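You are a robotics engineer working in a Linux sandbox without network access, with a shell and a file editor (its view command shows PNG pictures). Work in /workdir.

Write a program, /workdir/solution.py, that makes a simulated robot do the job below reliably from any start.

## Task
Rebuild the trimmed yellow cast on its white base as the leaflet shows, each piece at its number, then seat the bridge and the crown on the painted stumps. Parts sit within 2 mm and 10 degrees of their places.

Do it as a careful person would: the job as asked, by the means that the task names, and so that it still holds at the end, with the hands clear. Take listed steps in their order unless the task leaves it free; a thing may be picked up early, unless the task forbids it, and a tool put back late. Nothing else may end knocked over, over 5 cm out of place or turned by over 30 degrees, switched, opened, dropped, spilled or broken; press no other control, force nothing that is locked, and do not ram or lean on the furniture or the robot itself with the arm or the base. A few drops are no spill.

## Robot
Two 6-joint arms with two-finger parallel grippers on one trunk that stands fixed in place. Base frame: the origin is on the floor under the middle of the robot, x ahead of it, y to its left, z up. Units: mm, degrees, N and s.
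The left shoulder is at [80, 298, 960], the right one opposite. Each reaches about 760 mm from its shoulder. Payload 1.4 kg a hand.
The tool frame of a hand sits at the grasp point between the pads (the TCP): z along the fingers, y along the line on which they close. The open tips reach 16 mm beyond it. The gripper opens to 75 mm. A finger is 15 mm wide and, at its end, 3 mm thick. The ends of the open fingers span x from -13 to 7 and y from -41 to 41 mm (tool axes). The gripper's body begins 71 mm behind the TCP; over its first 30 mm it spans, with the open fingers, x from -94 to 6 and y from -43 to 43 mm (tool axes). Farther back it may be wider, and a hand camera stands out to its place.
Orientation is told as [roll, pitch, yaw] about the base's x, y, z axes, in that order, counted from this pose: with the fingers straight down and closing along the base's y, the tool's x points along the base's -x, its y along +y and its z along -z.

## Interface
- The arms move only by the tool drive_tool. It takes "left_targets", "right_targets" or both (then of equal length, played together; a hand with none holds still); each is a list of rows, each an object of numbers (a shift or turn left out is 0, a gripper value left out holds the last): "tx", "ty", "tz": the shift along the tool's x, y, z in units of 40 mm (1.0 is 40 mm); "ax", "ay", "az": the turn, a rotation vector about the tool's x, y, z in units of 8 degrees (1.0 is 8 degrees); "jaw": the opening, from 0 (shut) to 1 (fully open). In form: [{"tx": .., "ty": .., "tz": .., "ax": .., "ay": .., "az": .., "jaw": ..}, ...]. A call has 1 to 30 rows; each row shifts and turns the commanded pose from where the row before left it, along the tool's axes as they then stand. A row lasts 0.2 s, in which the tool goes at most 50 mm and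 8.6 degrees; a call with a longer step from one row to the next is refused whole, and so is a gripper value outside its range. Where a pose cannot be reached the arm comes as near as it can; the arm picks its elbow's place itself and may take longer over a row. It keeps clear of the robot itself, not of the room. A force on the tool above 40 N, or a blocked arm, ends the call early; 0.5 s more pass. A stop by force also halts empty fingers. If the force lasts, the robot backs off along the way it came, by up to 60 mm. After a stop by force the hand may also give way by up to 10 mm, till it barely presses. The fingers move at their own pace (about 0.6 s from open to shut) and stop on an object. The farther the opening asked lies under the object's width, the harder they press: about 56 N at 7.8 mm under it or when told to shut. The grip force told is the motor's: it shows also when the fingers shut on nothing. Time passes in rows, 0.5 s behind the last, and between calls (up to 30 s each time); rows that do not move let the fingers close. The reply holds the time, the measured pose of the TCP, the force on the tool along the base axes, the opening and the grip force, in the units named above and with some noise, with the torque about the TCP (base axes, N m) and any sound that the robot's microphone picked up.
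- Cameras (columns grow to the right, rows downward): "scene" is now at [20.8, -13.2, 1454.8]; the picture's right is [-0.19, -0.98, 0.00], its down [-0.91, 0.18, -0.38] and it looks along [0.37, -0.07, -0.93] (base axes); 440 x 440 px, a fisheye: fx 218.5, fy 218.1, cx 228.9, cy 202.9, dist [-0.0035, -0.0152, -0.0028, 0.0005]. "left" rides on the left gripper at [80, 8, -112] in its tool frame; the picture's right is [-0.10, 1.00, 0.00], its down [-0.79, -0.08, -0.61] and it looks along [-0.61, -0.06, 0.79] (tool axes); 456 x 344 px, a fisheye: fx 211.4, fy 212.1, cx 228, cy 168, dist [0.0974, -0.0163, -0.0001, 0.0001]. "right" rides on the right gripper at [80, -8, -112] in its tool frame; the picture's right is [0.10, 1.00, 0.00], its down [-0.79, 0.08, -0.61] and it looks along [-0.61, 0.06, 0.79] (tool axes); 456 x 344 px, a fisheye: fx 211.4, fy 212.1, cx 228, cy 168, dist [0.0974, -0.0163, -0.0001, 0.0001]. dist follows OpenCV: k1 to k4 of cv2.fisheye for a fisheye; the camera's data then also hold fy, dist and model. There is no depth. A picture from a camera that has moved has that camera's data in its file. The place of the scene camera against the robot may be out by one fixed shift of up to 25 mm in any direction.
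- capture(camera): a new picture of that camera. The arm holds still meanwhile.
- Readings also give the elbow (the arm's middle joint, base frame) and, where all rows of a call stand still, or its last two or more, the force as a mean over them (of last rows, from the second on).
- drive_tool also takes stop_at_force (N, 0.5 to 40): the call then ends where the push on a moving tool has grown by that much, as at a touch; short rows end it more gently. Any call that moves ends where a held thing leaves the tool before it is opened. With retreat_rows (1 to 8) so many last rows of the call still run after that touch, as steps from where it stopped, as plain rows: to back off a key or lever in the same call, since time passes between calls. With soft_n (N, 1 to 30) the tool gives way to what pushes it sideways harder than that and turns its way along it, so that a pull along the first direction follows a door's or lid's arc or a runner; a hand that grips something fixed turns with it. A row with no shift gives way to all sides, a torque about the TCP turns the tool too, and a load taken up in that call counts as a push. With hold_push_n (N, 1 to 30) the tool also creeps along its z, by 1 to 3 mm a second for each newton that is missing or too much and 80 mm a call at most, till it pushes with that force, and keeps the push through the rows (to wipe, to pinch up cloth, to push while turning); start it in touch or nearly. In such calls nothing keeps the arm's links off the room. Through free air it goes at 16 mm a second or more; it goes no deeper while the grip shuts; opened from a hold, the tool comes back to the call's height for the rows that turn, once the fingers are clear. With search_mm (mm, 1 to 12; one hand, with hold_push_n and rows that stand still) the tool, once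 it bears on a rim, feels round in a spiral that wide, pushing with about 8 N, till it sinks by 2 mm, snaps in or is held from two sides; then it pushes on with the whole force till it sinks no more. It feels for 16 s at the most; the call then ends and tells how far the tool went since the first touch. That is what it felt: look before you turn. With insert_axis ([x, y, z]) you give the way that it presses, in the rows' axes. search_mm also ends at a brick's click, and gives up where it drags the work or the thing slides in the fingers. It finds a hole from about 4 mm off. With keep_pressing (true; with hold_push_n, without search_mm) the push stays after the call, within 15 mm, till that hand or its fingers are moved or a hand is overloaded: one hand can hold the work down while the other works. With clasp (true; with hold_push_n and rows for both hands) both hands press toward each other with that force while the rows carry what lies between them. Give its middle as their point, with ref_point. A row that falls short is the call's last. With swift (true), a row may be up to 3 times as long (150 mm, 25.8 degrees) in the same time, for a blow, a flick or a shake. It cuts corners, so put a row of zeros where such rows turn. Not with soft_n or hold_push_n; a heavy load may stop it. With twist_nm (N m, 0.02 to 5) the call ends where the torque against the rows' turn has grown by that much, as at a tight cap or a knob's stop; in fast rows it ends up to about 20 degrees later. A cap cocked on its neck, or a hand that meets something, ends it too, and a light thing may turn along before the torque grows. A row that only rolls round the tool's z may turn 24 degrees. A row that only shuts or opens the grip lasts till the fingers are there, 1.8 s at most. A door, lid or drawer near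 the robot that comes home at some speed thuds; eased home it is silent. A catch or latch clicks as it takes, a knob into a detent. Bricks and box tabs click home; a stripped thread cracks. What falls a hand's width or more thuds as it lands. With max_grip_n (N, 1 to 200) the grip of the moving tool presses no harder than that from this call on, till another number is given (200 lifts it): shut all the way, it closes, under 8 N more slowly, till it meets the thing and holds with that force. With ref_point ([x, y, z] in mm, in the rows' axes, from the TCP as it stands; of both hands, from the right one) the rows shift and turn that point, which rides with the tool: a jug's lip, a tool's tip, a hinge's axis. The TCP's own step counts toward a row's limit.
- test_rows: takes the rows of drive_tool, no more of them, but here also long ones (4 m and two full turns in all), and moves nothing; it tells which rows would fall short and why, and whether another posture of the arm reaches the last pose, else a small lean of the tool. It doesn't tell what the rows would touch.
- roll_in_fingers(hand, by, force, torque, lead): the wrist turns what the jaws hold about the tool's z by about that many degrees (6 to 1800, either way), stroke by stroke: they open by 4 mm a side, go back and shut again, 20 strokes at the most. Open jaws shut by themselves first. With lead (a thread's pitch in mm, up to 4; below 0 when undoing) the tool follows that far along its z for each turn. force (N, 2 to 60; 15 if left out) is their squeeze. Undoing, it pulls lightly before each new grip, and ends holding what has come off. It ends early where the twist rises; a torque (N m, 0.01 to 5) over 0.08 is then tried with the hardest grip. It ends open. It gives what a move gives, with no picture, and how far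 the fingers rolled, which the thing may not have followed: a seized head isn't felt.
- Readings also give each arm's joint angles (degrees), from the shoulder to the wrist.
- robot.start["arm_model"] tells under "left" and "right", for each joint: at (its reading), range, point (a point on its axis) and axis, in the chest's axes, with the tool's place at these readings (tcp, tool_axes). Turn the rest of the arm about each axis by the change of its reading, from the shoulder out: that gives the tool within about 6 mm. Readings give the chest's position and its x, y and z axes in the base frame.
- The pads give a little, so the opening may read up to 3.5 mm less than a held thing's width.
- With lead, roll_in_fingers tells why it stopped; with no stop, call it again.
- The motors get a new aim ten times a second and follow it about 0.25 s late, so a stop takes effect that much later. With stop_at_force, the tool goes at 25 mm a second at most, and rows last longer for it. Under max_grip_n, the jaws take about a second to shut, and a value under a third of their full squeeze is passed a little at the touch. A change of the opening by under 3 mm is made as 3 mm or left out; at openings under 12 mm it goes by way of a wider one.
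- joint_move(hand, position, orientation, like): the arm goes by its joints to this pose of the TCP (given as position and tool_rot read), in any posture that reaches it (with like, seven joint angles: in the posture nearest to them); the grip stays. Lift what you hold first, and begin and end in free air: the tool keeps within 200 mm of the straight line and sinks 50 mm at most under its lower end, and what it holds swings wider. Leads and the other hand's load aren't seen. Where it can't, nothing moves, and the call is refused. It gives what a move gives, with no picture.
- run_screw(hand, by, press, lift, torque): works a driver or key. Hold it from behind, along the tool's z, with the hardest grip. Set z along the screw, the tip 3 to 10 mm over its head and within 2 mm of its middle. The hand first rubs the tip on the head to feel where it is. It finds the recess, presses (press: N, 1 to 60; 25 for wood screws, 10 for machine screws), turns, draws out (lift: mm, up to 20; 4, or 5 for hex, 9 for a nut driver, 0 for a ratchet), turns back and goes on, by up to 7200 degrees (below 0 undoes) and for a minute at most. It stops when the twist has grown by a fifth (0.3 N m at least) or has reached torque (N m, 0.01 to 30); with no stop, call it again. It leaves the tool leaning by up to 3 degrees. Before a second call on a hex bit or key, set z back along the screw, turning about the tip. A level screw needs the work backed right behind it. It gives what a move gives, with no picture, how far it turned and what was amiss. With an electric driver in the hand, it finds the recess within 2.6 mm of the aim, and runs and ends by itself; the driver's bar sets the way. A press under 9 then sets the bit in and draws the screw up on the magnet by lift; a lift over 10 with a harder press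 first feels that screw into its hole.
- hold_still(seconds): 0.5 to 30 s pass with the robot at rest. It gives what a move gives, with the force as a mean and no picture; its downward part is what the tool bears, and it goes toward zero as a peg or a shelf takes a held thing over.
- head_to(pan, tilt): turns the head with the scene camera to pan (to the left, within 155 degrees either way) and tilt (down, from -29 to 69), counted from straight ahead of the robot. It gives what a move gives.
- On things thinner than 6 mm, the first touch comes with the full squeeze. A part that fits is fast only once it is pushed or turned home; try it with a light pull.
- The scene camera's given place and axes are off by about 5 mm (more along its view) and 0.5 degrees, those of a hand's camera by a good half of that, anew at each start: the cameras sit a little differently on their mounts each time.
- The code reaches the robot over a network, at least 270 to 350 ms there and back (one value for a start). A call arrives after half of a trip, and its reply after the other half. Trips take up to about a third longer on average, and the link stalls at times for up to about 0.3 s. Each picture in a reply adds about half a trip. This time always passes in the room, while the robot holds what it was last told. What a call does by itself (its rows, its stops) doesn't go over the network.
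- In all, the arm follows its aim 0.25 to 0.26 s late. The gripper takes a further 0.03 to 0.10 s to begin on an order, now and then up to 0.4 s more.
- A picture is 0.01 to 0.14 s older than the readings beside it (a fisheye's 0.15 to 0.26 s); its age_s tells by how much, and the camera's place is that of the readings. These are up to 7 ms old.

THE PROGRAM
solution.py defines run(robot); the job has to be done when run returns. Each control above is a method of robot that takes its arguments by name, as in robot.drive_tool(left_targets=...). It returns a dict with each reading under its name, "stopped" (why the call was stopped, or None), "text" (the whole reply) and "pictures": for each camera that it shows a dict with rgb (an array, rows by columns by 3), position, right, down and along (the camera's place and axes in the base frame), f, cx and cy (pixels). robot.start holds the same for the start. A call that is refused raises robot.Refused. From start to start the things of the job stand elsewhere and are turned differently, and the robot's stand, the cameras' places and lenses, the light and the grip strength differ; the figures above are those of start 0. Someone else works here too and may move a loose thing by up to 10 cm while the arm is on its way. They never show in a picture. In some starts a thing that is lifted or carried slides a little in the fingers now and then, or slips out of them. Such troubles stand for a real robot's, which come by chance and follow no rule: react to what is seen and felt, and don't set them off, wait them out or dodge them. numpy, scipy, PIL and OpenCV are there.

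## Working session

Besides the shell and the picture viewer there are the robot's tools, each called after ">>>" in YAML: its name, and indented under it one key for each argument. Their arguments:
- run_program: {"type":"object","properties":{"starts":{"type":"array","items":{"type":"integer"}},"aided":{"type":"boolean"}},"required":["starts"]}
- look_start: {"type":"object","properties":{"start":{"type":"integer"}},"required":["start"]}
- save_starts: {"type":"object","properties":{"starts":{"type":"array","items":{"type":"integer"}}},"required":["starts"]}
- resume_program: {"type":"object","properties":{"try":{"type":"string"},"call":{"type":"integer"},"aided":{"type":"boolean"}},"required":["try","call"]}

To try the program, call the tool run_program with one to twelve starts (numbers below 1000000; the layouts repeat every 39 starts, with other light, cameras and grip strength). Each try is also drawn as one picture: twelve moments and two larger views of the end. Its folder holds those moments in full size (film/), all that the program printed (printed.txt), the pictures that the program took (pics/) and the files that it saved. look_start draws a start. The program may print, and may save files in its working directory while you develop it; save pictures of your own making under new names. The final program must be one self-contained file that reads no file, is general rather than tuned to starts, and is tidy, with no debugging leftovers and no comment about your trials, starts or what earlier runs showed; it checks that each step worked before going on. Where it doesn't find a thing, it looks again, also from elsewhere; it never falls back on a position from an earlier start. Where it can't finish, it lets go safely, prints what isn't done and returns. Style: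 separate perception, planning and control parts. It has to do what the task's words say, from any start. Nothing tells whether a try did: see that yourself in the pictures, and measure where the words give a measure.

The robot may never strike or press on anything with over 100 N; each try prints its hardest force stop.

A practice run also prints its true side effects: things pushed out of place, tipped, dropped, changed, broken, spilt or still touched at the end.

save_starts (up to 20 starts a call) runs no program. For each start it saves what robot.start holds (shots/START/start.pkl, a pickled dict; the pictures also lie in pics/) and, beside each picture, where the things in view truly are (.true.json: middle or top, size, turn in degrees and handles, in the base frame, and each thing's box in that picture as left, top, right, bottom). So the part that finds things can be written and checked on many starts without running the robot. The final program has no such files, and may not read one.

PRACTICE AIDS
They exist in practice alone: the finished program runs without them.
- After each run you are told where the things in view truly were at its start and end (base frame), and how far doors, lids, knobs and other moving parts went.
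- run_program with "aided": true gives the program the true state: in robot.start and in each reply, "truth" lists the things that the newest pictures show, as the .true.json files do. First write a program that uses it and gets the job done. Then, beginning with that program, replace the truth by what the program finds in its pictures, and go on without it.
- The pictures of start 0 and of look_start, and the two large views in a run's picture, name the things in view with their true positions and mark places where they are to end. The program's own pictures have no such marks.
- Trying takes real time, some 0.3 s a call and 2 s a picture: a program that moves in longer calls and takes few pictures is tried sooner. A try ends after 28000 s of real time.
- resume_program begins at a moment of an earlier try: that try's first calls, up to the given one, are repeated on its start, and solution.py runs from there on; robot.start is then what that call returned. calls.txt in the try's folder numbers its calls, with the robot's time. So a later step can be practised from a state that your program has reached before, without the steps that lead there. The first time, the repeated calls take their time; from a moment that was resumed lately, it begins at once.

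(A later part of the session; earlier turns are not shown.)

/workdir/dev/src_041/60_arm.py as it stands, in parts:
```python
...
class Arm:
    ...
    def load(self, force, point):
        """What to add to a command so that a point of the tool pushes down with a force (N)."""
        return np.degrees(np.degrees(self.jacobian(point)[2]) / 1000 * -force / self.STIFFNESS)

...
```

View /workdir/dev/a.png

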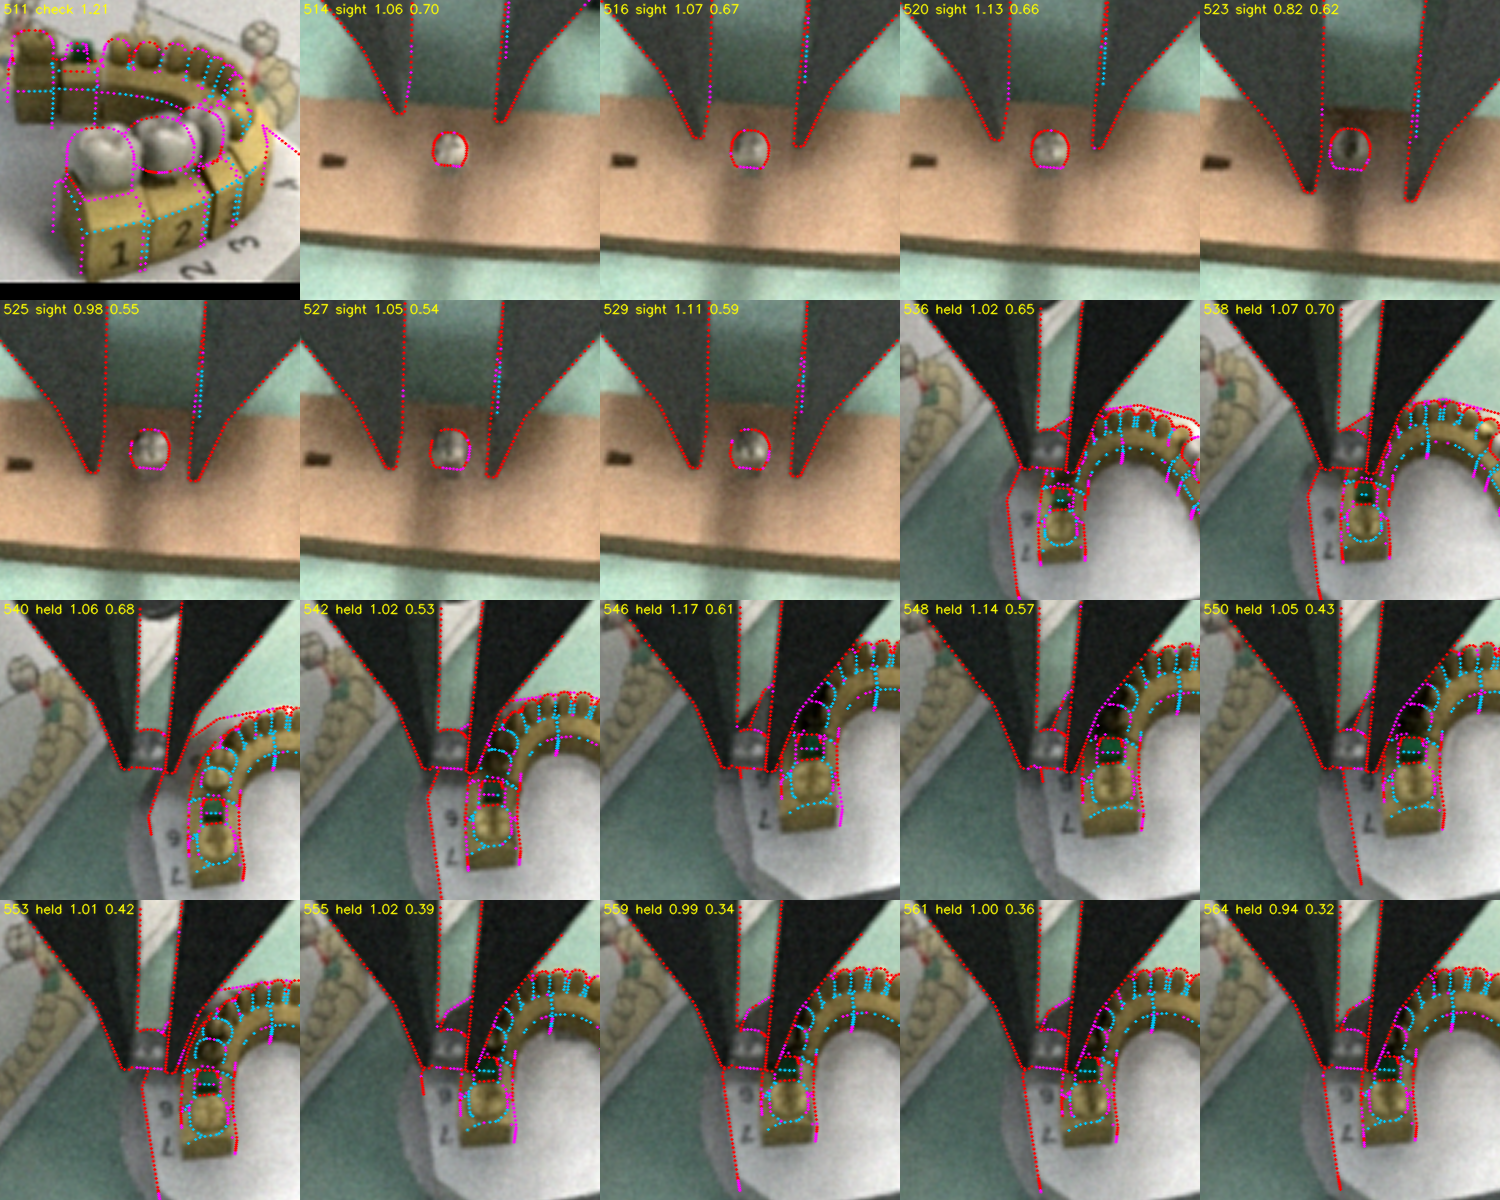

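```bash
cd /workdir && cat src/10_kinematics.py src/40_calibration.py | grep -v '^$' && cat > dev/t.py <<'E'
exec(open("dev/env.py").read())
L=pickle.load(open('runs/041_start9/log.pkl','rb'))
for e in L:
    if e['kind']=='send' and 533<=e['call']<=546: print(e['call'],e['by'],len(e['commands']),e['was'].round(1),e['commands'][-1].round(1),e['now'].round(1))
E
python dev/t.py
```

```text
# ======================================================================================
# The arms: six joints, in degrees, from the shoulder out.
# ======================================================================================
FINGERS_DOWN = make_pose(np.diag([-1.0, 1.0, -1.0]))
def rotations(axis, radians):
    """A stack of rotation matrices about the x (0), y (1) or z (2) axis."""
    i, j = (axis + 1) % 3, (axis + 2) % 3
    stack = np.zeros(np.shape(radians) + (3, 3))
    stack[..., axis, axis] = 1
    stack[..., i, i] = stack[..., j, j] = np.cos(radians)
    stack[..., j, i] = np.sin(radians)
    stack[..., i, j] = -stack[..., j, i]
    return stack
class Kinematics:
    UPPER_ARM, FOREARM, ELBOW_OFFSET, WRIST, SHOULDER_OFFSET = 264.0, 245.0, 60.0, 74.0, 20.0
    WRIST_TO_TOOL = np.array([44.0, 0.0, 166.3])
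    LOW = np.array([-140.0, -80.0, 29.0, -85.0, 6.0, -115.0])
    HIGH = np.array([165.0, 112.0, 170.0, 85.0, 174.0, 115.0])
    def __init__(self, hand):
        self.side = 1.0 if hand == "right" else -1.0
        self.root = np.array([60.0, -300.0 * self.side, 960.0])
    def chain(self, joints):
        """The shoulder, the elbow, the forearm's end, the wrist and the tool's pose."""
        q = np.radians(np.moveaxis(np.asarray(joints, float), -1, 0))
        swing = rotations(2, self.side * q[0])
        fore = q[1] + q[2] - np.pi / 2
        hand = swing @ rotations(1, fore + q[3] - np.pi / 2)
        shoulder = self.root + swing @ [self.SHOULDER_OFFSET, 0, 0]
        elbow = shoulder + swing @ rotations(1, q[1]) @ [0, 0, self.UPPER_ARM]
        end = elbow + swing @ rotations(1, fore) @ [self.FOREARM, 0, self.ELBOW_OFFSET]
        wrist = end + hand @ [0, 0, -self.WRIST]
        pose = np.zeros(wrist.shape[:-1] + (4, 4))
        pose[..., :3, :3] = (hand @ rotations(0, -self.side * (q[4] - np.pi / 2))
                             @ rotations(2, -self.side * q[5]) @ FINGERS_DOWN[:3, :3])
        pose[..., :3, 3] = wrist + pose[..., :3, :3] @ self.WRIST_TO_TOOL
        pose[..., 3, 3] = 1
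        return shoulder, elbow, end, wrist, pose
    def forward(self, joints):
        return self.chain(joints)[-1]
    def solve(self, poses):
        """The joints for tool poses; out of reach, the elbow's angle is under its limit."""
        axes = poses[..., :3, :3]
        wrist = poses[..., :3, 3] - axes @ self.WRIST_TO_TOOL - self.root
        swing = np.arctan2(wrist[..., 1], wrist[..., 0])
        local = rotations(2, -swing) @ axes @ FINGERS_DOWN[:3, :3]
        pitch = np.arctan2(local[..., 0, 2], local[..., 2, 2])
        roll = -np.arcsin(np.clip(local[..., 1, 2], -1, 1))
        spin = np.arctan2(local[..., 1, 0], local[..., 1, 1])
        out = np.hypot(wrist[..., 0], wrist[..., 1]) - self.SHOULDER_OFFSET + self.WRIST * np.sin(pitch)
        up = wrist[..., 2] + self.WRIST * np.cos(pitch)
        upper, fore = self.UPPER_ARM, np.hypot(self.FOREARM, self.ELBOW_OFFSET)
        bend = np.arccos(np.clip((out ** 2 + up ** 2 - upper ** 2 - fore ** 2) / (2 * upper * fore), -1, 1))
        lift = np.arctan2(out, up) - np.arctan2(fore * np.sin(bend), upper + fore * np.cos(bend))
        elbow = bend + np.arctan2(self.ELBOW_OFFSET, self.FOREARM)
        return np.degrees(np.stack([self.side * swing, lift, elbow, pitch - lift - elbow + np.pi,
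                                    np.pi / 2 - self.side * roll, -self.side * spin], -1))
    def margin(self, joints):
        """How many degrees the tightest joint has left."""
        return np.minimum(joints - self.LOW, self.HIGH - joints).min(-1)
    def limited(self, joints, slack=0.0):
        """The joints within their limits; an arm that is too straight is drawn in along its length."""
        lack = np.maximum(self.LOW[2] - slack - joints[..., 2:3], 0)
        return np.clip(joints + lack * [0, -0.49, 1, -0.51, 0, 0], self.LOW - slack, self.HIGH + slack)
    def jacobian(self, joints, tool_point=(0, 0, 0)):
        """The shift (mm) of a point of the tool and its turn (degrees) for a degree of each joint."""
        poses = self.forward(joints + np.vstack([np.zeros(6), 0.01 * np.eye(6)]))
        points = poses[:, :3, :3] @ np.asarray(tool_point, float) + poses[:, :3, 3]
        turns = Rotation.from_matrix(poses[1:, :3, :3] @ poses[0, :3, :3].T).as_rotvec(degrees=True)
        return np.c_[points[1:] - points[0], turns].T / 0.01
# ======================================================================================
# Perception: what the arms' readings miss, learnt from their views of the base.
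# ======================================================================================
class Calibration:
    """An arm's true tool and camera: offsets of its joints, of its camera's mount and of its root."""
    SPREAD = np.array([0.8, 0.7, 0.7, 3.5, 1.5, 3.5, 3, 3, 3, 0.4, 0.4, 0.4, 4, 4, 3])
    HOME = np.array([0.0, 20, 90, 70, 90, 0])
    def __init__(self, hand):
        self.kinematics = Kinematics(hand)
        self.nominal_mount = camera_mount(hand)
        self.white = np.ones(3)
        self.fingers = None
        self.take(np.zeros(len(self.SPREAD)))
    def take(self, values):
        self.values = values
        self.mount = nudged(self.nominal_mount, np.r_[values[6:9], np.radians(values[9:12])])
        home, off = self.kinematics.forward(np.array([self.HOME, self.HOME + values[:6]]))
        self.lift = shift(*(values[12:] + (home - off)[:3, 3]))
    def offsets(self, joints):
        """The fixed offsets, the sag of the outstretched arm, and that of the wrist under a tilted hand."""
        lift, fore, tilt = np.moveaxis(np.radians(np.cumsum(joints[..., 1:4] + self.values[1:4], -1)), -1, 0)
        arm = 0.6 * (np.sin(lift) + np.sin(fore) - 1.5)
        wrist = 0.5 * np.sin(tilt) + 0.12 * np.tanh(12 * np.sin(tilt))
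        return self.values[:6] + arm[..., None] * np.eye(6)[1] + wrist[..., None] * np.eye(6)[3]
    def tool(self, joints):
        return self.lift @ self.kinematics.forward(joints + self.offsets(joints))
    def camera(self, joints):
        return self.tool(joints) @ self.mount
    def joints_for(self, poses):
        joints = self.kinematics.solve(inverse(self.lift) @ poses)
        return joints - self.offsets(joints - self.values[:6])
class Sighting:
    """A thing as one arm's camera saw it, in that camera's frame."""
    def __init__(self, calibration, view, fit, doubt=(0.35, 0.12)):
        self.calibration, self.joints = calibration, view.picture.joints
        self.pose = inverse(view.camera) @ fit.pose
        axes = np.kron(np.eye(2), view.camera[:3, :3].T)
        covariance = axes @ np.linalg.inv(fit.information) @ axes.T + np.linalg.inv(information(*doubt))
        self.weight = np.linalg.cholesky(np.linalg.inv(covariance)).T
    def miss(self, camera, pose):
        return self.weight @ change_between(inverse(camera) @ pose, self.pose)
def sight_fingers(calibration, pictures):
    """Tells the calibration where its camera sees the open fingers. Returns whether it does."""
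    views = [View(picture, calibration.nominal_mount) for picture in pictures]
    fit = fit_shape(fingers(pictures[0].opening), np.eye(4), information(3.5, 0.4), views, (12, 8, 6, 4, 3, 2))
    if fit.support > 0.6:
        calibration.fingers = Sighting(calibration, views[0], fit, (0.1, 1.0))
    return fit.support > 0.6
def calibrate(sightings):
    """Fits the calibrations to sightings of the resting base. Returns its pose and each one's misfit."""
    calibrations = list({id(s.calibration): s.calibration for s in sightings}.values())
    first = sightings[0].calibration.camera(sightings[0].joints) @ sightings[0].pose
    trust = np.ones(len(sightings))
    def base_pose(x):
        return shift(x[0], x[1], BENCH + BASE_HEIGHT) @ turn("z", x[2])
    def misses(x):
        for calibration, values in zip(calibrations, x[3:].reshape(len(calibrations), -1)):
            calibration.take(values)
        base = base_pose(x)
        return np.array([s.miss(s.calibration.camera(s.joints), base) for s in sightings])
    def residuals(x):
        return np.concatenate([(misses(x) * trust[:, None]).ravel()] + [c.values / c.SPREAD for c in calibrations]
                              + [c.fingers.miss(c.mount, np.eye(4)) for c in calibrations if c.fingers])
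    x = np.concatenate([[*first[:2, 3], heading(first)]] + [c.values for c in calibrations])
    for _ in range(4):
        x = least_squares(residuals, x, method="lm", xtol=1e-5).x
        misfit = np.linalg.norm(misses(x), axis=1)
        trust = 1 / np.sqrt(1 + (misfit / max(4, 1.5 * np.median(misfit))) ** 4)
    return base_pose(x), misfit
534 glide 30 [  20.1   42.8   83.4   48.8   87.9 -112.2] [31.2 63.2 37.5 74.2 87.9 52.7] [31.2 63.3 37.1 74.  87.7 52.5]
537 glide 7 [31.2 63.1 36.7 74.4 87.7 52.6] [31.3 66.3 32.2 76.8 88.1 53.1] [31.3 65.9 32.8 75.5 88.  52.8]
539 glide 7 [31.3 66.3 32.1 76.  88.  52.9] [30.9 68.7 29.5 77.6 87.6 54.2] [31.1 68.8 28.8 73.6 87.7 54.1]
541 glide 9 [31.1 68.7 28.8 73.4 87.7 54.2] [31.3 68.9 28.9 78.  87.9 52.3] [31.2 68.8 29.8 73.9 87.8 52.3]
543 glide 8 [31.3 68.8 29.7 73.9 87.8 52.4] [31.3 68.9 28.9 77.8 87.7 52.7] [31.3 68.3 28.9 72.7 87.9 52.7]
545 peck 10 [31.3 68.6 28.1 72.9 87.8 52.8] [31.3 71.4 28.5 77.1 88.1 52.7] [31.4 72.  27.4 73.4 86.9 52.9]
```

```bash
cd /workdir && ls runs/041_start9 | head -30; sed -n 537,541p runs/041_start9/calls.txt | cut -c1-400; cat src/50_room.py src/55_routes.py | grep -v '^$'
```

```text
calls.txt
ck_0.pkl
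ck_1.pkl
ck_2.pkl
ck_3.pkl
ck_4.pkl
ck_5.pkl
ck_6.pkl
ck_7.pkl
ck_8.pkl
film
film.png
log.pkl
pics
printed.txt
say.txt
solution.py
537 1216.1 s drive_tool
538 1216.4 s capture
539 1219.2 s drive_tool
540 1219.5 s capture
541 1222.4 s drive_tool
# ======================================================================================
# Planning: what stands in the way.
# ======================================================================================
def box_surface(low, high, spacing):
    """Points all over the faces of a box."""
    axes = [np.linspace(a, b, max(2, int(np.ceil((b - a) / spacing)) + 1)) for a, b in zip(low, high)]
    points = np.array(list(itertools.product(*axes)))
    return points[(np.isclose(points, low) | np.isclose(points, high)).any(1)]
HAND_BODY = np.vstack([box_surface((-94, -45, -88), (6, 45, -71), 18), box_surface((-94, -60, -130), (6, 60, -101), 30),
                       box_surface((-84, -40, -270), (-4, 40, -160), 45),
                       box_surface((62, -24, -132), (100, 24, -94), 16), box_surface((20, -12, -150), (50, 12, -125), 30)])
HAND_CORNERS = HAND_BODY[ConvexHull(HAND_BODY).vertices]
def finger_points(opening):
    """Points on the fingers, close together near the tips."""
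    z = np.array([16, 13, 10, 6, 1, -5, -12, -21, -32, -45, -58.0])
    cuts = np.array(FINGER_CUTS)[::-1]
    back, inner, outer = (np.interp(z, cuts[:, 0], cuts[:, k]) for k in (1, 2, 3))
    x = np.linspace(back, FINGER_FRONT + 0.5, 6)
    return np.vstack([np.stack(np.broadcast_arrays(x, side * (opening / 2 + y), z), -1).reshape(-1, 3)
                      for side in (-1, 1) for y in (inner, outer)])
def carried(poses, points):
    """Points of the tool at each of a stack of tool poses."""
    return points @ np.swapaxes(poses[..., :3, :3], -1, -2) + poses[..., None, :3, 3]
class Room:
    """The bench, the leaflet with the wall behind it, the base, the parts, the other clutter and the robot's trunk."""
    def __init__(self):
        self.leaflet, self.leaflet_doubt = None, 40.0
        self.base = None
        self.loose, self.last_seen = {}, {}
        self.seated = []
        self.survey = Survey()
        self.heights = self.wide_heights = np.full(GRID.shape[:2], CLUTTER)
        self.open_bench = np.zeros(GRID.shape[:2], bool)
    def lose(self, part, point):
        """Notes that a part is no longer known to lie anywhere, and where it last was."""
        self.loose.pop(part, None)
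        self.last_seen[part] = point
    def map_heights(self, unknown=()):
        """Takes over the survey's heights, less the known parts; the unknown spots count as tall."""
        heights, racks = self.survey.heights(), self.survey.racks()
        self.open_bench = self.survey.bench()
        for find in self.loose.values():
            outline = cv2.convexHull(np.c_[cell_of(apply(find.pose, find.part.hull))][:, ::-1].astype(np.int32))
            under = cv2.dilate(cv2.fillConvexPoly(np.zeros(heights.shape, np.uint8), outline, 1), disc(2)) > 0
            self.survey.cleared[under] = np.where(racks[under] | find.racked, RACK_TOP, 0)
        heights = np.minimum(heights, self.survey.cleared)
        self.open_bench |= self.survey.cleared == 0
        for spot in unknown:
            under = np.linalg.norm(GRID[..., :2] - spot[:2], axis=2) < 20
            heights[under] = np.maximum(heights[under], 36)
            self.open_bench &= ~under
        heights[self.from_rim(GRID) < 4] = 0
        heights[self.from_leaflet(GRID + [0, 0, 10]) + self.leaflet_doubt < 3] = 0
        heights = ndimage.grey_opening(np.float32(heights), 2)
        self.heights, self.wide_heights = cv2.dilate(heights, disc(1)), cv2.dilate(heights, disc(5))
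    def bodies(self, ignore=None):
        """The shapes and poses of the parts, but for one."""
        return ([(find.part.shape, find.pose) for find in self.loose.values() if find.part is not ignore]
                + [(part.shape, self.base @ part.seat) for part in self.seated if part is not ignore])
    def from_leaflet(self, points):
        x, y, z = np.moveaxis(apply(inverse(self.leaflet), points), -1, 0)
        slope = np.radians(LEAFLET_LEAN)
        face = (z - 7.5) * np.sin(slope) - y * np.cos(slope)
        board = np.maximum.reduce([np.abs(x) - LEAFLET_WIDTH / 2, face, -y - 3, z - 7.5 - LEAFLET_LENGTH * np.cos(slope)])
        return np.minimum(board, LEAFLET_DEPTH - 20 - y) - self.leaflet_doubt
    def from_rim(self, points):
        """How far points are outside the base, as seen from above."""
        return np.linalg.norm(points[..., :2] - self.base[:2, 3], axis=-1) - 51
    def from_base(self, points):
        """The base's table overhangs its foot."""
        outside, z = self.from_rim(points), points[..., 2] - self.base[2, 3]
        return np.maximum(z, np.minimum(outside + 7, np.maximum(outside, -20 - z)))
    @staticmethod
    def from_trunk(points):
        return np.maximum(points[..., 0] - 165, points[..., 2] - 920)
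    def distances(self, points, ignore=None, wide=False):
        """About how far each point is from everything but the ignored part."""
        heights = self.wide_heights if wide else self.heights
        distance = np.minimum.reduce([points[..., 2] - BENCH - heights[cell_of(points)],
                                      self.from_leaflet(points), self.from_base(points), self.from_trunk(points)])
        low = points[..., 2] < BENCH + BASE_HEIGHT + 45
        points, nearest = points[low], distance[low]
        for shape, pose in self.bodies(ignore):
            near = ((points - pose[:3, 3]) ** 2).sum(-1) < 48 ** 2
            if near.any():
                nearest[near] = np.minimum(nearest[near], shape.distance(apply(inverse(pose), points[near])))
        distance[low] = nearest
        return distance
    def hidden(self, point, eyes, ignore=None, near=16):
        """How deep things may reach into the lines of sight from some eyes to a point, but for those near it."""
        points = point + np.multiply.outer(np.arange(near, 100, 6.0), unit(eyes - point))
        return np.clip(-self.distances(points, ignore).min(0), 0, 15)
    def clearance(self, poses, opening, ignore=None, load=None):
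        """For tool poses: the room left to the hand's body, and to its fingers and their load."""
        fingers = finger_points(opening) if load is None else np.vstack([finger_points(opening), load])
        return [self.distances(carried(poses, points), ignore, wide).min(-1) for points, wide in ((HAND_BODY, True), (fingers, False))]
# ======================================================================================
# Planning: routes, and places to look from.
# ======================================================================================
def upright_tool(yaw, pitch, roll=0.0):
    """A stack of tool poses at the origin, turned from fingers-down by angles in degrees."""
    yaw, pitch, roll = np.radians(np.broadcast_arrays(yaw, pitch, roll))
    poses = np.tile(np.eye(4), yaw.shape + (1, 1))
    poses[..., :3, :3] = rotations(2, yaw) @ rotations(1, pitch) @ rotations(0, roll) @ FINGERS_DOWN[:3, :3]
    return poses
def viewpoints(calibration, room, target, distances, aims, opening, slack=20.0):
    """The reachable, clear tool poses that show the target at those distances and aims.
    An aim is the angle from the tool's z toward the fingers, as seen from the camera.
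    Returns their joints, and the cameras' places.
    """
    outward = np.degrees(np.arctan2(*(target - calibration.kinematics.root)[1::-1]))
    yaw, pitch, roll, distance, aim = (a.ravel() for a in np.meshgrid(
        outward + np.arange(-110, 111, 20), np.arange(-66, 13, 11), (-22, 0, 22), distances, np.radians(aims)))
    poses = upright_tool(yaw, pitch, roll)
    in_tool = calibration.mount[:3, 3] + distance[:, None] * np.c_[-np.sin(aim), 0 * aim, np.cos(aim)]
    poses[:, :3, 3] = target - np.einsum("nij,nj->ni", poses[:, :3, :3], in_tool)
    joints = calibration.joints_for(poses)
    keep = (calibration.kinematics.margin(joints) > 5) & (poses[:, 2, 3] > BENCH + 54)
    poses, joints = poses[keep], joints[keep]
    keep = np.minimum(*room.clearance(poses, opening)) > slack
    return joints[keep], (poses[keep] @ calibration.mount)[:, :3, 3]
def posture_toward(calibration, room, target, distances, cost, slack):
    """The posture that shows a target from near by and from the side that costs least, or None, and its cost."""
    joints, cameras = viewpoints(calibration, room, target, distances, (5, 14), 0, slack)
    if not len(joints):
        return None, np.inf
    costs = (cost(unit(cameras - target)) + np.linalg.norm(cameras - target, axis=1) / 250
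             + np.abs(joints[:, 4:] - [90, 0]).sum(1) / 1200 + 0.15 * room.hidden(target, cameras, near=34))
    return joints[costs.argmin()], costs.min()
def calibration_posture(calibration, room, opening, tried, near):
    """A posture that shows the base: from afar a plain one, from near the one that is most unlike the others."""
    target = room.base[:3, 3]
    for distances in ((115, 150), (150, 190), (190, 240))[0 if near else 1:]:
        joints, cameras = viewpoints(calibration, room, target, distances, (10, 16), opening, 15 if near else 35)
        steep = unit(cameras - target)[:, 2]
        joints, steep = joints[steep > 0.6], steep[steep > 0.6]
        if len(joints) > 20:
            break
    if not len(joints):
        raise Trouble("an arm cannot look at the base")
    weights = [2, 1, 1, 1.5, 1.5, 1]
    unlike = np.min([np.linalg.norm((joints - other) * weights, axis=1) for other in tried or [0]], 0)
    plain = 100 * steep - np.abs(joints[:, 4:] - [90, 0]).sum(1)
    return joints[np.argmax(unlike if near else np.minimum(unlike, 40) * 3 + plain)]
def route(calibration, room, start, goal, opening, load=None):
    """Waypoints of joints from start to goal that keep clear of the room, or None."""
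    ends = calibration.tool(np.array([start, goal]))
    needed = np.minimum(15.0, np.minimum(*room.clearance(ends, opening, load=load)) - 1.5)
    lifts = [(0, 0), (22, 0), (45, 0), (80, 20), (130, 60), (60, 80), (190, 120)]
    def lowest(poses):
        return carried(poses, finger_points(opening) if load is None else load)[..., 2].min(-1)
    def raised(pose, rise, back):
        away = -room.leaflet[:3, 1] * back + [0, 0, rise]
        for drawn_in in (0, 25, 50, 90):
            joints = calibration.joints_for(shift(*(away - drawn_in * unit((pose[:3, 3] - calibration.kinematics.root) * [1, 1, 0]))) @ pose)
            if calibration.kinematics.margin(joints) > 0:
                break
        return joints
    def stretch(a, b, straight):
        joints = np.linspace(a, b, int(np.abs(b - a).max() / 2.5) + 2)
        if straight:
            poses = calibration.tool(joints)
            poses[:, :3, 3] = np.linspace(poses[0, :3, 3], poses[-1, :3, 3], len(poses))
            joints = calibration.joints_for(poses)
        return joints[1:]
    for widening, (first, last) in itertools.product((0.15, 0.02), sorted(itertools.product(lifts, lifts), key=np.sum)):
        up, over = raised(ends[0], *first), raised(ends[1], *last)
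        for straight in (True, False) if load is not None else (False, True):
            path = np.vstack([stretch(start, up, False), stretch(up, over, straight), stretch(over, goal, False)])
            if calibration.kinematics.margin(path).min() < min(0, calibration.kinematics.margin(np.array([start, goal])).min()) - 1:
                continue
            poses = calibration.tool(path)
            from_ends = np.linalg.norm(poses[:, None, :3, 3] - ends[:, :3, 3], axis=2)
            aside = np.linalg.norm(poses[:, None, :2, 3] - ends[:, :2, 3], axis=2)
            if (lowest(poses) < np.minimum((lowest(ends) - 2 + 0.3 * aside).min(1), BENCH + 44)).any():
                continue
            if (np.minimum(*room.clearance(poses, opening, load=load)) > np.minimum(needed + widening * from_ends, 20).min(1)).all():
                return path
    return None
```

```bash
cd /workdir && cat src/57_grips.py | grep -v '^$'
```

```text
# ======================================================================================
# Planning: how to grip a part, and where to put it down for another grip.
# ======================================================================================
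PICK_PLAY, RELEASE_PLAY = 14.0, 9.0
@dataclass
class Grips:
    """Ways to hold a part: the tool's poses in the part's frame, the widths held, and how poor each grip is."""
    poses: np.ndarray
    widths: np.ndarray
    costs: np.ndarray
    rough: bool = False
    def __getitem__(self, index):
        return Grips(self.poses[index], self.widths[index], self.costs[index], self.rough)
def grips_across(part, frame):
    """The grips that close along the y axis of a frame on the part, rated by how the pads bear."""
    step, half, far = 0.5, 90, 1e5
    x, z = np.meshgrid(*[np.arange(-half, half + 1) * step] * 2, indexing="ij")
    faces = []
    for side in (1, -1):
        eye = apply(frame, (0, side * far, 0))
        distance, _ = part.shape.cast(eye, unit(apply(frame, np.c_[x.ravel(), 0 * x.ravel(), z.ravel()]) - eye))
        faces.append(np.maximum(far - distance, -99).reshape(x.shape).astype(np.float32))
    pad = np.array([(u, v) for v in np.arange(15.5, -4, -1.2) for u in np.arange(5.7, v - 21.7, -1.2)])
    places = np.stack(np.meshgrid(*[np.arange(-10, 10.1, 1.0)] * 2, indexing="ij"), -1)
    found = []
    for angle, flip in itertools.product(np.arange(-180, 180, 7.5), (0, 180)):
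        axes = turn("y", angle) @ turn("z", flip) @ FINGERS_DOWN
        points = places[:, :, None] + (pad - PAD_MIDDLE[::2]) @ axes[:3:2, :3:2].T
        cells = np.round(points / step).astype(int) + half
        heights = np.array([face[cells[..., 0], cells[..., 1]] for face in faces])
        tops = heights.max(-1)
        bearing = np.clip(1 - (tops[..., None] - heights) / 0.9, 0, 1) * (heights > -99)
        bearing /= bearing.sum(-1, keepdims=True) + 1e-9
        centres = bearing @ pad
        spreads = (np.einsum("sijp,pa,pb->sijab", bearing, pad, pad, optimize=True) - centres[..., None] * centres[..., None, :]).mean(0)
        apart = (centres[0] - centres[1])[..., None]
        skew = (apart * np.linalg.solve(spreads + 0.5 * np.eye(2), apart)).sum((-1, -2))
        size = np.maximum(np.linalg.det(spreads), 0) ** 0.25
        quality = (size + ndimage.minimum_filter(size, 3)) / 2 * np.exp(-1.2 * skew)
        passes = (np.max(faces, (1, 2))[:, None, None] - tops).max(0) < PICK_PLAY / 3
        for i, j in np.argwhere((quality > 0.5) & passes):
            tool = frame @ shift(places[i, j, 0], (tops[0, i, j] - tops[1, i, j]) / 2, places[i, j, 1]) @ axes @ shift(*-PAD_MIDDLE)
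            u, v = centres[:, i, j].mean(0)
            found.append((tool, tops[:, i, j].sum(), quality[i, j], apply(tool, (u, 0, v))))
    return found
def tip_heights(tools, widths):
    """The height of the lowest point of the open fingers."""
    return carried(tools, PAD_CORNERS)[..., 2].min(-1) - np.abs(tools[..., 2, 1]) * (widths + PICK_PLAY + 6) / 2
def fair_grips(tools, widths, floor):
    """Which tool poses come from above, close about level and keep the fingers over a floor."""
    return (tip_heights(tools, widths) > floor + 0.3) & (tools[:, 2, 2] < -0.55) & (np.abs(tools[:, 2, 1]) < 0.5)
def beside_neighbour(part, tools, widths):
    """Which grips keep the fingers off the piece that was seated last while a piece goes in."""
    other = PIECES[max(PIECES.index(part) - 1, 0)] if part in PIECES else part
    if other is part:
        return np.ones(len(tools), bool)
    points = finger_points(0.0)
    points = points[points[:, 2] > 0]
    points = points + (widths[:, None, None] - 1) / 2 * np.repeat([[0, -1, 0], [0, 1, 0]], len(points) // 2, 0)
    return other.shape.distance(carried(inverse(other.seat) @ part.seat @ lifted(tools, 0.55 * part.entry), points)).min(1) > 1.3
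@functools.lru_cache(maxsize=None)
def grips_of(part):
    """The fair grips of a part: across the arch, along it and, on a wide part, over its height."""
    body = shift(0, 0, 5)
    turns = [turn("z", yaw) for yaw in ((0, 45, 90, 135) if part is CROWN else (0, 90))]
    if part.wide:
        x, y, _ = part.hull[part.hull[:, 0].argmax()] - part.hull[part.hull[:, 0].argmin()]
        turns = [turn("z", yaw) for yaw in (-16, -8, 0, 8, 16, 90 + np.degrees(np.arctan2(y, x)))] + [turn("x", 90)]
    poses, widths, quality, contacts = map(np.array, zip(*(grip for axes in turns for grip in grips_across(part, body @ axes))))
    fair = [fair_grips(pose @ poses, widths, 0.0) for pose in [shift(0, 0, -0.27 * part.entry), shift(0, 0, 0.3 * part.foot)] + part.rests]
    fair += [fair_grips(pose @ poses, widths, -1.2) for pose in part.rests[1:3]]
    usual = quality[fair[0] & (poses[:, 2, 2] < -0.9) & (np.abs(poses[:, 1, 1]) > 0.9)].max()
    costs = 2.0 * np.maximum(np.log(usual / quality), -0.05) + 0.07 * np.linalg.norm(contacts - body[:3, 3], axis=1)
    costs += 3 * np.abs(poses[:, 0, 1] * poses[:, 1, 1]) * (part is CROWN)
    fair.append(fair[0] & (costs < 2.5))
    fair[-1][fair[-1]] = beside_neighbour(part, poses[fair[-1]], widths[fair[-1]])
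    classes = np.unique(poses[:, :3, :3].round(2).reshape(-1, 9), axis=0, return_inverse=True)[1].ravel()
    keep = np.zeros(len(costs), bool)
    for first, second in itertools.combinations_with_replacement(fair, 2):
        order = np.array([k for k in np.lexsort((costs, classes)) if first[k] and second[k] and costs[k] < 2.5], int)
        keep[order[np.arange(len(order)) - np.searchsorted(classes[order], classes[order]) < 4]] = True
    return Grips(poses, widths, costs)[keep]
def rough_grips(find, floor):
    """Grips from all sides that merely pinch a part where it lies, and may turn it as they close."""
    points, centre = apply(find.pose, find.part.shape.points), apply(find.pose, centre_of_mass(find.part.shape))
    tools = upright_tool(*(a.ravel() for a in np.meshgrid(np.arange(0, 360, 10), np.arange(-48, 37, 7), np.arange(-24, 25, 8))))
    across = (points - centre) @ tools[:, :3, 1].T
    widths = np.ptp(across, axis=0)
    tools[:, :3, 3] = centre + tools[:, :3, 1] * (across.max(0) - widths / 2)[:, None] - tools[:, :3, :3] @ PAD_MIDDLE
    tools = lifted(tools, np.maximum(floor + 0.6 - tip_heights(tools, widths), 0))
    x, y, z = np.moveaxis(np.einsum("npi,nij->npj", points - tools[:, None, :3, 3], tools[:, :3, :3]), -1, 0)
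    on_pad = (z < 14) & (z > -8) & (x < 4.5) & (x > z - 20)
    contacts = []
    for side in (1, -1):
        height = np.where(on_pad, side * y, -99)
        bearing = np.clip(height - height.max(1, keepdims=True) + 1.2, 0, 1)
        contacts.append(np.stack([(bearing * axis).sum(1) / bearing.sum(1) for axis in (x, y, z)], -1))
    span = contacts[0] - contacts[1]
    skew = np.hypot(span[:, 0], span[:, 2]) / np.maximum(span[:, 1], 0.1)
    costs = 2 * skew + 0.05 * widths + 0.15 * np.maximum(on_pad.mean(1).max() / (on_pad.mean(1) + 0.01), 1) + 2 * np.abs(tools[:, 2, 1])
    return Grips(inverse(find.pose) @ tools, widths, costs, True)[(span[:, 1] > 4) & (skew < 0.7)]
def view_costs(tools):
    """How poorly the camera tells where a part is on the bench: it should not look along it."""
    eyes = unit(carried(tools, camera_mount("left")[None, :3, 3] * [1, 0, 1])[:, 0] - carried(tools, PAD_MIDDLE[None])[:, 0])
    return np.float32(6 * np.maximum(0.55 - eyes[:, 2], 0))
def lowest_seen(part, pose, floor):
    """A point near the lower end of what shows of a part."""
    return np.r_[apply(pose, part.middle)[:2], max(floor, apply(pose, part.hull)[:, 2].min()) + 3]
def hover_rise(tools, part, pose):
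    """How far over its grips of a lying or standing part the open hand is clear of it."""
    return apply(pose, part.hull)[:, 2].max() + 15 - carried(tools, PAD_CORNERS)[..., 2].min(-1)
def lifted(tools, rise):
    tools = np.array(tools)
    tools[..., 2, 3] += rise
    return tools
def squared(held, grip):
    """A part's pose in the tool's frame as flat pads leave it: off the grip that was meant only along them."""
    pad = shift(*PAD_MIDDLE)
    slip = to_twist(inverse(pad) @ held @ grip @ pad) * [1, 0, 1, 0, 1, 0]
    return pad @ from_twist(slip) @ inverse(grip @ pad)
def poised(part, rest):
    """The pose to let a part go at. A curved piece overhangs its peg inward, and would rock over from a lean outward."""
    return rest @ turn("x", -2.0 * (part.wide and part in PIECES and lean(rest) < 1))
def landing_beside(part, seated):
    """A place in the frame of a part's seat where it lands flat, clear of the hole and of its neighbours."""
    if part not in PIECES:
        return np.array([0.0, -2.8])
    index, across = PIECES.index(part), np.zeros(3)
    for other, end, way in zip((index - 1, index + 1), ENDS[index], (1, -1)):
        if 0 <= other < len(PIECES) and PIECES[other] in seated:
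            across += way * (inverse(part.seat) @ arch_pose(end))[:3, 0]
    return (3.0 * across + [0, -3.0, 0])[:2]
def toll(lack, give):
    """The cost of going beyond a bound, by a lack of at most some give."""
    return np.where(lack < give, 2.0 * np.maximum(lack, 0), np.inf)
def reach_costs(calibrations, tools, rises, give=0.0):
    """The strain on the arms at tool poses and at some heights over them."""
    costs = np.zeros((len(calibrations),) + tools.shape[:-2])
    for cost, calibration in zip(costs, calibrations):
        for rise in rises:
            joints = calibration.joints_for(lifted(tools, rise))
            margin = calibration.kinematics.margin(joints)
            strain = 0.06 * np.maximum(11 - margin, 0) + 0.02 * np.maximum(45 - joints[..., 2], 0) + np.abs(joints[..., 4] - 90) / 150
            cost[...] = np.maximum(cost, strain + toll((3 - margin) / 2, give))
    return costs
def add_crowding(room, part, costs, tools, openings, least, wanted, give=0.0):
    """Adds the cost of the room that the hand lacks to those of the costs that are finite."""
    live = np.flatnonzero(np.isfinite(costs).any(0))
    for opening in np.unique(np.round(openings[live] * 2)):
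        some = live[np.round(openings[live] * 2) == opening]
        body, tips = room.clearance(tools[some], opening / 2, part)
        lack = 0.04 * np.maximum(16 - body, 0) + 0.3 * np.maximum(wanted - tips, 0)
        costs[:, some] += lack + toll(np.maximum((7 - body) / 3, 2 * (least - tips)), give)
class Planner:
    """Finds the grip that takes a part to its seat, if need be by way of the bench and further grips.
    Costs come as arrays with a row for each arm and a column for each grip.
    """
    STAGE_COST, ROUGH_COST, SEAT_HOVER, GIVE = 3.0, 6.0, 33.0, 1.4
    def __init__(self, part, room, calibrations, shunned=(), give=0.0):
        self.part, self.room, self.calibrations, self.grips = part, room, calibrations, grips_of(part)
        self.shunned, self.give = shunned, give
        self.own = self.own_costs(self.grips)
        self.finish = self.seat_costs(self.grips)
        self.stages, self.table, self.checked = [], np.zeros((0,) + self.own.shape), []
        self.dimness = None
        self.unused_rests = [part.rests[:1], part.rests[1:]]
    def own_costs(self, grips):
        """The costs of the grips themselves; they grow with each time that a like one was taken."""
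        costs = np.tile(grips.costs, (len(self.calibrations), 1))
        for arm, grip in self.shunned:
            costs[arm] += 0.8 * (np.einsum("nij,ij->n", grips.poses[:, :3, :3], grip[:3, :3]) > 2.9)
        return costs
    def start_costs(self, grips, find, floor):
        return self.own_costs(grips) + self.rest_costs(grips, find.pose, floor) + view_costs(find.pose @ grips.poses)
    def seat_costs(self, grips, give=0.0):
        """The costs of seating the part; a grip that has been taken already is allowed some give."""
        part, seat, give = self.part, self.room.base @ self.part.seat, max(give, self.give)
        tools, hover = seat @ grips.poses, self.SEAT_HOVER + part.foot - part.seat[2, 3]
        sight = unit(carried(grips.poses, self.calibrations[0].mount[None, :3, 3] * [1, 0, 1])[:, 0])
        slant, tilt = np.degrees(np.arccos(np.clip([sight[:, 2], -grips.poses[:, 2, 2]], -1, 1)))
        low = carried(tools, PAD_CORNERS)[..., 2].min(-1) - self.room.base[2, 3]
        costs = (reach_costs(self.calibrations, tools, (0, hover), give) + 0.012 * tilt
                 + 0.05 * np.maximum(np.abs(slant - 36) - 18, 0) + 0.2 * np.maximum(3 - low, 0))
        costs[:, (tilt > 55 + 3 * give) | (slant > 76 + 3 * give) | (low < -0.32 * part.entry - give)] = np.inf
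        entered, deep = (lifted(tools, np.maximum(share * part.entry + 0.7 * give, 1 - low)) for share in (0.55, 0.3))
        add_crowding(self.room, part, costs, entered, grips.widths - 1, 0.2, 2.0, give)
        add_crowding(self.room, part, costs, deep, grips.widths - 1, -3.0, 0.5, give)
        add_crowding(self.room, part, costs, deep, grips.widths + RELEASE_PLAY, 0.5, 1.5, give)
        add_crowding(self.room, part, costs, lifted(tools, hover), grips.widths, 3, 0, give)
        return costs
    def rest_costs(self, grips, pose, floor, thorough=True):
        """The costs of gripping the part, or letting it go, where it rests at a pose."""
        tools, give = pose @ grips.poses, max(self.GIVE, self.give)
        costs = np.full((len(self.calibrations), len(tools)), np.inf)
        tips, fair = tip_heights(tools, grips.widths) - floor, fair_grips(tools, grips.widths, floor - give)
        body = np.zeros(len(tools))
        body[fair] = carried(tools[fair], HAND_CORNERS)[..., 2].min(-1) - BENCH
        fair &= body > 7 - 3 * give
        rise = hover_rise(tools[fair], self.part, pose)
        costs[:, fair] = (reach_costs(self.calibrations, tools[fair], (0, rise) if thorough else (rise,), give)
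                          + 0.6 * (1 + tools[fair, 2, 2]) + toll(0.3 - tips[fair], np.inf)
                          + (0 if thorough else toll((7 - body[fair]) / 3, np.inf)))
        if thorough:
            openings = grips.widths + PICK_PLAY
            for opening, least, wanted in ((openings, 0.5, 3), (grips.widths - 1, 0.0, 0)):
                add_crowding(self.room, self.part, costs, lifted(tools, np.maximum(4 - tips, 0)), opening, least, wanted, give)
            add_crowding(self.room, self.part, costs, lifted(tools, 30), openings, 3, 0, give)
            live, foot = np.isfinite(costs).any(0), lowest_seen(self.part, pose, floor)
            for rise in (0, 25):
                eyes = (lifted(tools[live], rise) @ self.calibrations[0].mount)[:, :3, 3]
                costs[:, live] += 0.12 * self.room.hidden(foot, eyes, self.part)
        return costs
    def add_stages(self, rests, near):
        """Adds the poses of those rests on clear spots of the bench to the places for a change of grip."""
        room_left = ndimage.distance_transform_edt(self.room.open_bench) * CELL
        for find in self.room.loose.values():
            if find.part is not self.part:
                room_left = np.minimum(room_left, np.linalg.norm(GRID[..., :2] - find.middle[:2], axis=2) - 15)
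        reach = np.min([np.linalg.norm((GRID - c.kinematics.root)[..., :2], axis=2) for c in self.calibrations], 0)
        merit = np.minimum(room_left, 60) - 0.15 * np.maximum(reach - 420, 0) - 0.3 * np.maximum(290 - GRID[..., 0], 0)
        merit[room_left < 24] = -np.inf
        for _ in range(9):
            cell = np.unravel_index(merit.argmax(), merit.shape)
            if not np.isfinite(merit[cell]):
                break
            spot = GRID[cell]
            merit[np.linalg.norm(GRID - spot, axis=2) < 55] = -np.inf
            way = np.linalg.norm(spot - near) + np.linalg.norm(spot - self.room.base[:3, 3])
            cost = self.STAGE_COST + way / 1000 + 0.01 * max(50 - room_left[cell], 0)
            self.stages += [(shift(*spot) @ turn("z", yaw) @ rest, cost + 0.04 * rank ** 2)
                            for rank, rest in enumerate(rests) for yaw in range(0, 360, 20)]
        rows = [np.float32(self.rest_costs(self.grips, pose, BENCH, False)) for pose, _ in self.stages[len(self.table):]]
        self.table = np.array(list(self.table) + rows, np.float32).reshape((-1,) + self.own.shape)
        self.checked += [False] * len(rows)
        self.dimness = np.array([view_costs(pose @ self.grips.poses) for pose, _ in self.stages])[:, None]
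    def values(self):
        """What is left to pay from each stage on, and from each grip on."""
        fees, value, onward = np.array([cost for _, cost in self.stages]), self.finish, np.zeros(0)
        for _ in range(4 if self.stages else 0):
            onward = fees + (self.table + self.dimness + np.float32(self.own + value)).min((1, 2))
            value = np.minimum(self.finish, (self.table + np.float32(onward)[:, None, None]).min(0))
        return onward, value
    def solve(self, near, choose):
        """The first step of the cheapest plan; choose gives that step, its cost, and the stage that it leads to."""
        while True:
            for _ in range(40):
                onward, value = self.values()
                step, cost, stage = choose(onward, value)
                if not np.isfinite(cost) or stage is None or self.checked[stage]:
                    break
                self.table[stage], self.checked[stage] = self.rest_costs(self.grips, self.stages[stage][0], BENCH), True
            if cost < (np.inf if self.stages or not self.unused_rests else self.STAGE_COST + 1):
                return step
            if not self.unused_rests:
                raise NoGrip("no grip takes the %s to its seat" % self.part.name)
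            self.add_stages(self.unused_rests.pop(0), near)
    def first_grip(self, find):
        """The arm's index and the grip for a part where it was found; a rough one, if no other leads to the seat."""
        floor = self.room.base[2, 3] if find.floor is None else find.floor
        start = self.start_costs(self.grips, find, floor)
        def choose(onward, value):
            arm, grip = np.unravel_index((start + value).argmin(), start.shape)
            staged = value[arm, grip] < self.finish[arm, grip]
            return (arm, self.grips[grip]), (start + value)[arm, grip], (self.table[:, arm, grip] + onward).argmin() if staged else None
        if not np.isfinite(self.finish).any():
            raise NoGrip("no grip takes the %s to its seat" % self.part.name)
        if find.sure and start.min() < self.ROUGH_COST:
            with contextlib.suppress(NoGrip):
                return self.solve(find.middle, choose)
        rough = rough_grips(find, floor)
        costs = self.start_costs(rough, find, floor)
        if not np.isfinite(costs).any():
            return self.solve(find.middle, choose)
        arm, grip = np.unravel_index(costs.argmin(), costs.shape)
        return arm, rough[grip]
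    def destination(self, arm, held, width, near, must_stage=False, up=None):
        """Where to put down a part that an arm holds, or None if it can go to its seat.
        If up is given, that direction of the part has to point up.
        """
        grip = Grips(inverse(held)[None], np.array([width]), np.zeros(1))
        direct = np.inf if must_stage else self.seat_costs(grip, self.GIVE)[arm, 0]
        if np.isfinite(direct) and (not self.stages or direct < self.STAGE_COST + 1):
            return None
        if up is not None:
            up = max((rest[2, :3] for rest in self.part.rests), key=lambda axis: axis @ up)
        def choose(onward, _):
            best = (None, direct, None)
            for stage in np.argsort(onward):
                if onward[stage] >= best[1]:
                    break
                pose = self.stages[stage][0]
                if up is not None and pose[2, :3] @ up < 0.999:
                    continue
                if onward[stage] + self.rest_costs(grip, pose, BENCH, False)[arm, 0] < best[1]:
                    cost = onward[stage] + self.rest_costs(grip, pose, BENCH, True)[arm, 0]
                    best = min(best, (pose, cost, stage), key=lambda item: item[1])
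            return best
        return self.solve(near, choose)
    def resting_place(self, arm, held, width):
        """Any pose at which an arm can put down the part that it holds."""
        grip = Grips(inverse(held)[None], np.array([width]), np.zeros(1))
        self.add_stages(self.part.rests, self.room.base[:3, 3])
        for pose, _ in sorted(self.stages, key=lambda stage: stage[1]):
            if np.isfinite(self.rest_costs(grip, pose, BENCH)[arm, 0]):
                return pose
        raise NoGrip("there is no place to put the %s down" % self.part.name)
```

```bash
cd /workdir && cat > dev/t.py <<'E'
exec(open("dev/env.py").read())
rows=[]
for d in sorted(glob.glob('runs/04[01]_start*')):
    L=pickle.load(open(d+'/log.pkl','rb'))
    for e in L:
        if e['kind']=='send' and e['by']=='glide' and len(e['commands'])<31: rows.append((d[5:],e['call'],e['commands'][-1],e['now']))
C=np.array([r[2] for r in rows]);N=np.array([r[3] for r in rows])
for lo,hi in ((20,29.5),(29.5,31),(31,33),(33,35),(35,38),(38,42),(42,50),(50,170)):
    m=(C[:,2]>=lo)&(C[:,2]<hi); D=(N-C)[m]
    if m.any(): print(lo,hi,m.sum(),np.median(D,0).round(2),np.percentile(np.abs(D),90,axis=0).round(1))
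for r in rows:
    if r[2][2]<33.5: print(r[0],r[1],r[2].round(0),(r[3]-r[2]).round(1))
E
python dev/t.py | head -50
```

```text
20 29.5 61 [ 0.   -0.15  0.47 -0.22 -0.03  0.02] [0.2 1.9 3.1 2.2 0.3 0.2]
29.5 31 18 [ 0.01  0.6  -0.61  0.22 -0.01  0.04] [0.2 1.5 4.4 2.3 0.2 0.2]
31 33 42 [ 0.02 -0.07  0.22 -0.17 -0.    0.01] [0.2 1.  2.2 1.3 0.4 0.3]
33 35 56 [ 0.   -0.07 -0.15  0.31 -0.02  0.02] [0.2 1.  1.8 1.  0.3 0.2]
35 38 98 [-0.   -0.03  0.12 -0.11 -0.03  0.01] [0.2 1.  1.7 1.  0.3 0.3]
38 42 220 [-0.02 -0.06  0.06  0.02  0.01 -0.01] [0.2 0.8 1.3 0.8 0.3 0.3]
42 50 457 [-0.01 -0.03  0.09  0.    0.01 -0.01] [0.2 0.7 1.1 0.8 0.3 0.2]
50 170 3994 [ 0.   -0.03  0.08  0.03  0.01 -0.  ] [0.3 0.6 0.6 0.6 0.4 0.3]
040_start1 7 [38. 67. 32. 48. 85. -8.] [-0.  -0.6  0.2  0.3  0.  -0. ]
040_start1 74 [ 19.  75.  31.  32. 112.  26.] [ 0.1  1.6 -0.6  1.  -0.4 -0.4]
040_start1 110 [ 48.  72.  32.  63. 127.  77.] [-0.1  1.  -2.8  1.6  0.  -0. ]
040_start1 371 [ 49.  72.  29.  38. 135.  54.] [-0.1  0.6 -1.8  1.  -0.2 -0.1]
040_start1 398 [ 49.  72.  29.  38. 135.  54.] [-0.  -0.7  1.3 -0.9  0.  -0. ]
040_start1 408 [  6.  80.  26.  59.  62. 116.] [-0.1 -1.9  3.6 -1.8  0.2 -0.2]
040_start1 412 [  6.  78.  28.  60.  62. 115.] [ 0.   0.3  0.5 -0.1 -0.   0.2]
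040_start1 440 [  12.   71.   29.   68.   52. -106.] [-0.   1.3 -1.3  0.9  0.3 -0.2]
040_start1 443 [ 43.  73.  29.  29. 120.  24.] [-0.2 -0.7  1.2 -0.8 -0.2 -0.1]
040_start1 448 [ 39.  70.  33.  29.  93. -19.] [-0.  -0.5  0.8 -0.3 -0.1  0.1]
040_start1 468 [  12.   71.   29.   68.   52. -106.] [ 0.   0.2 -1.   0.8 -0.   0.2]
040_start1 471 [ 43.  73.  29.  29. 120.  24.] [ 0.   0.7 -2.   0.8 -0.2  0.1]
040_start1 476 [ 39.  70.  33.  29.  93. -19.] [ 0.1 -0.1  0.  -0.1  0.1  0. ]
040_start11 7 [23. 66. 28. 64. 86. -9.] [-0.   0.1 -1.1  0.  -0.1 -0.1]
040_start11 28 [ 42.  64.  29.  60.  92. -39.] [-0.1  0.6 -0.9  0.8 -0.1  0.1]
040_start11 39 [  40.   61.   33.   68.   85. -105.] [-0.1 -0.2  1.2 -0.5 -0.2 -0.2]
040_start11 53 [ 28.  71.  30.  34.  95. -15.] [-0.  -0.3 -0.5 -0.1 -0.2  0.2]
040_start11 66 [ 29.  72.  28.  34.  91. -15.] [ 0.1 -1.1  2.7 -2.   0.1  0. ]
040_start11 68 [27. 79. 28. 27. 85. 22.] [ 0.2 -0.7  0.8 -0.3  0.2  0. ]
040_start11 101 [ 28.  77.  33.  19.  71. -25.] [ 0.1 -0.5 -1.1  0.2  0.2  0.1]
040_start11 153 [ 15.  65.  33.  71.  72. -41.] [ 0.1 -1.2  1.6 -1.1  0.1  0.2]
040_start11 156 [ 16.  67.  33.  69.  72. -42.] [-0.1 -0.4  0.2 -0.4 -0.  -0.2]
040_start11 172 [ 16.  67.  32.  70.  73. -42.] [-0.2  0.9  0.8 -0.2  0.  -0.1]
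040_start11 296 [ 19.  65.  33.  77.  66. -68.] [-0.1 -0.3 -0.8  0.3  0.1  0.3]
040_start11 299 [ 18.  68.  31.  78.  64. -74.] [ 0.1  0.5 -1.8  1.1 -0.   0.2]
040_start11 315 [ 18.  70.  25.  82.  66. -77.] [ 0.   0.7 -1.9  0.4 -0.1  0.1]
040_start11 417 [ 27.  71.  29.  76. 136. 106.] [-0.2 -0.9  1.1 -0.3 -0.2 -0.1]
040_start11 529 [33. 79. 30. 18. 97. 11.] [-0.  -0.  -0.4 -0.5 -0.1  0.1]
040_start11 536 [ 26.  79.  29.  28.  95. -15.] [ 0.   2.2 -2.3  1.6  0.1  0.1]
040_start11 546 [ 57.  69.  30.  75.  87. -26.] [ 0.2  2.7 -5.3  2.9 -0.1  0.2]
040_start11 556 [22. 74. 32. 23. 82. -4.] [ 0.1  0.9 -2.8  1.3 -0.  -0.1]
040_start11 577 [ 39.  69.  31.  74.  83. -25.] [ 0.2  1.5 -4.3  1.7 -0.2 -0. ]
040_start11 581 [ 23.  71.  30.  36.  72. -32.] [0.3 0.4 0.3 0.  0.3 0.1]
040_start11 615 [ 26.  79.  30.  27.  95. -15.] [ 0.1  1.1 -4.4  2.1  0.2  0.1]
040_start11 617 [ 15.  78.  32.  45.  40. -66.] [ 0.2 -0.7  2.2 -1.5  0.4  0.6]
040_start11 621 [ 23.  78.  31.  27.  95. -15.] [ 0.1 -0.   0.5 -0.   0.  -0.1]
040_start11 625 [ 21.  71.  31.  63.  76. -99.] [ 0.2  1.1 -1.4  0.3  0.1  0. ]
040_start11 640 [38. 70. 29. 74. 86. -6.] [ 0.   0.3 -1.6  0.5 -0.4 -0.2]
040_start11 644 [ 29.  72.  28.  34.  91. -15.] [ 0.   0.9 -0.1 -0.8 -0.  -0. ]
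040_start11 653 [37. 67. 33. 72. 90. -6.] [ 0.2  0.3 -0.2  0.1  0.2 -0.1]
040_start11 657 [22. 74. 33. 23. 82. -4.] [ 0.1 -0.1 -2.5  0.7  0.2 -0. ]
040_start11 694 [ 23.  70.  32.  35.  72. -32.] [ 0.1  0.9 -0.8  0.1 -0.2 -0. ]Exception ignored on flushing sys.stdout:
BrokenPipeError: [Errno 32] Broken pipe
```

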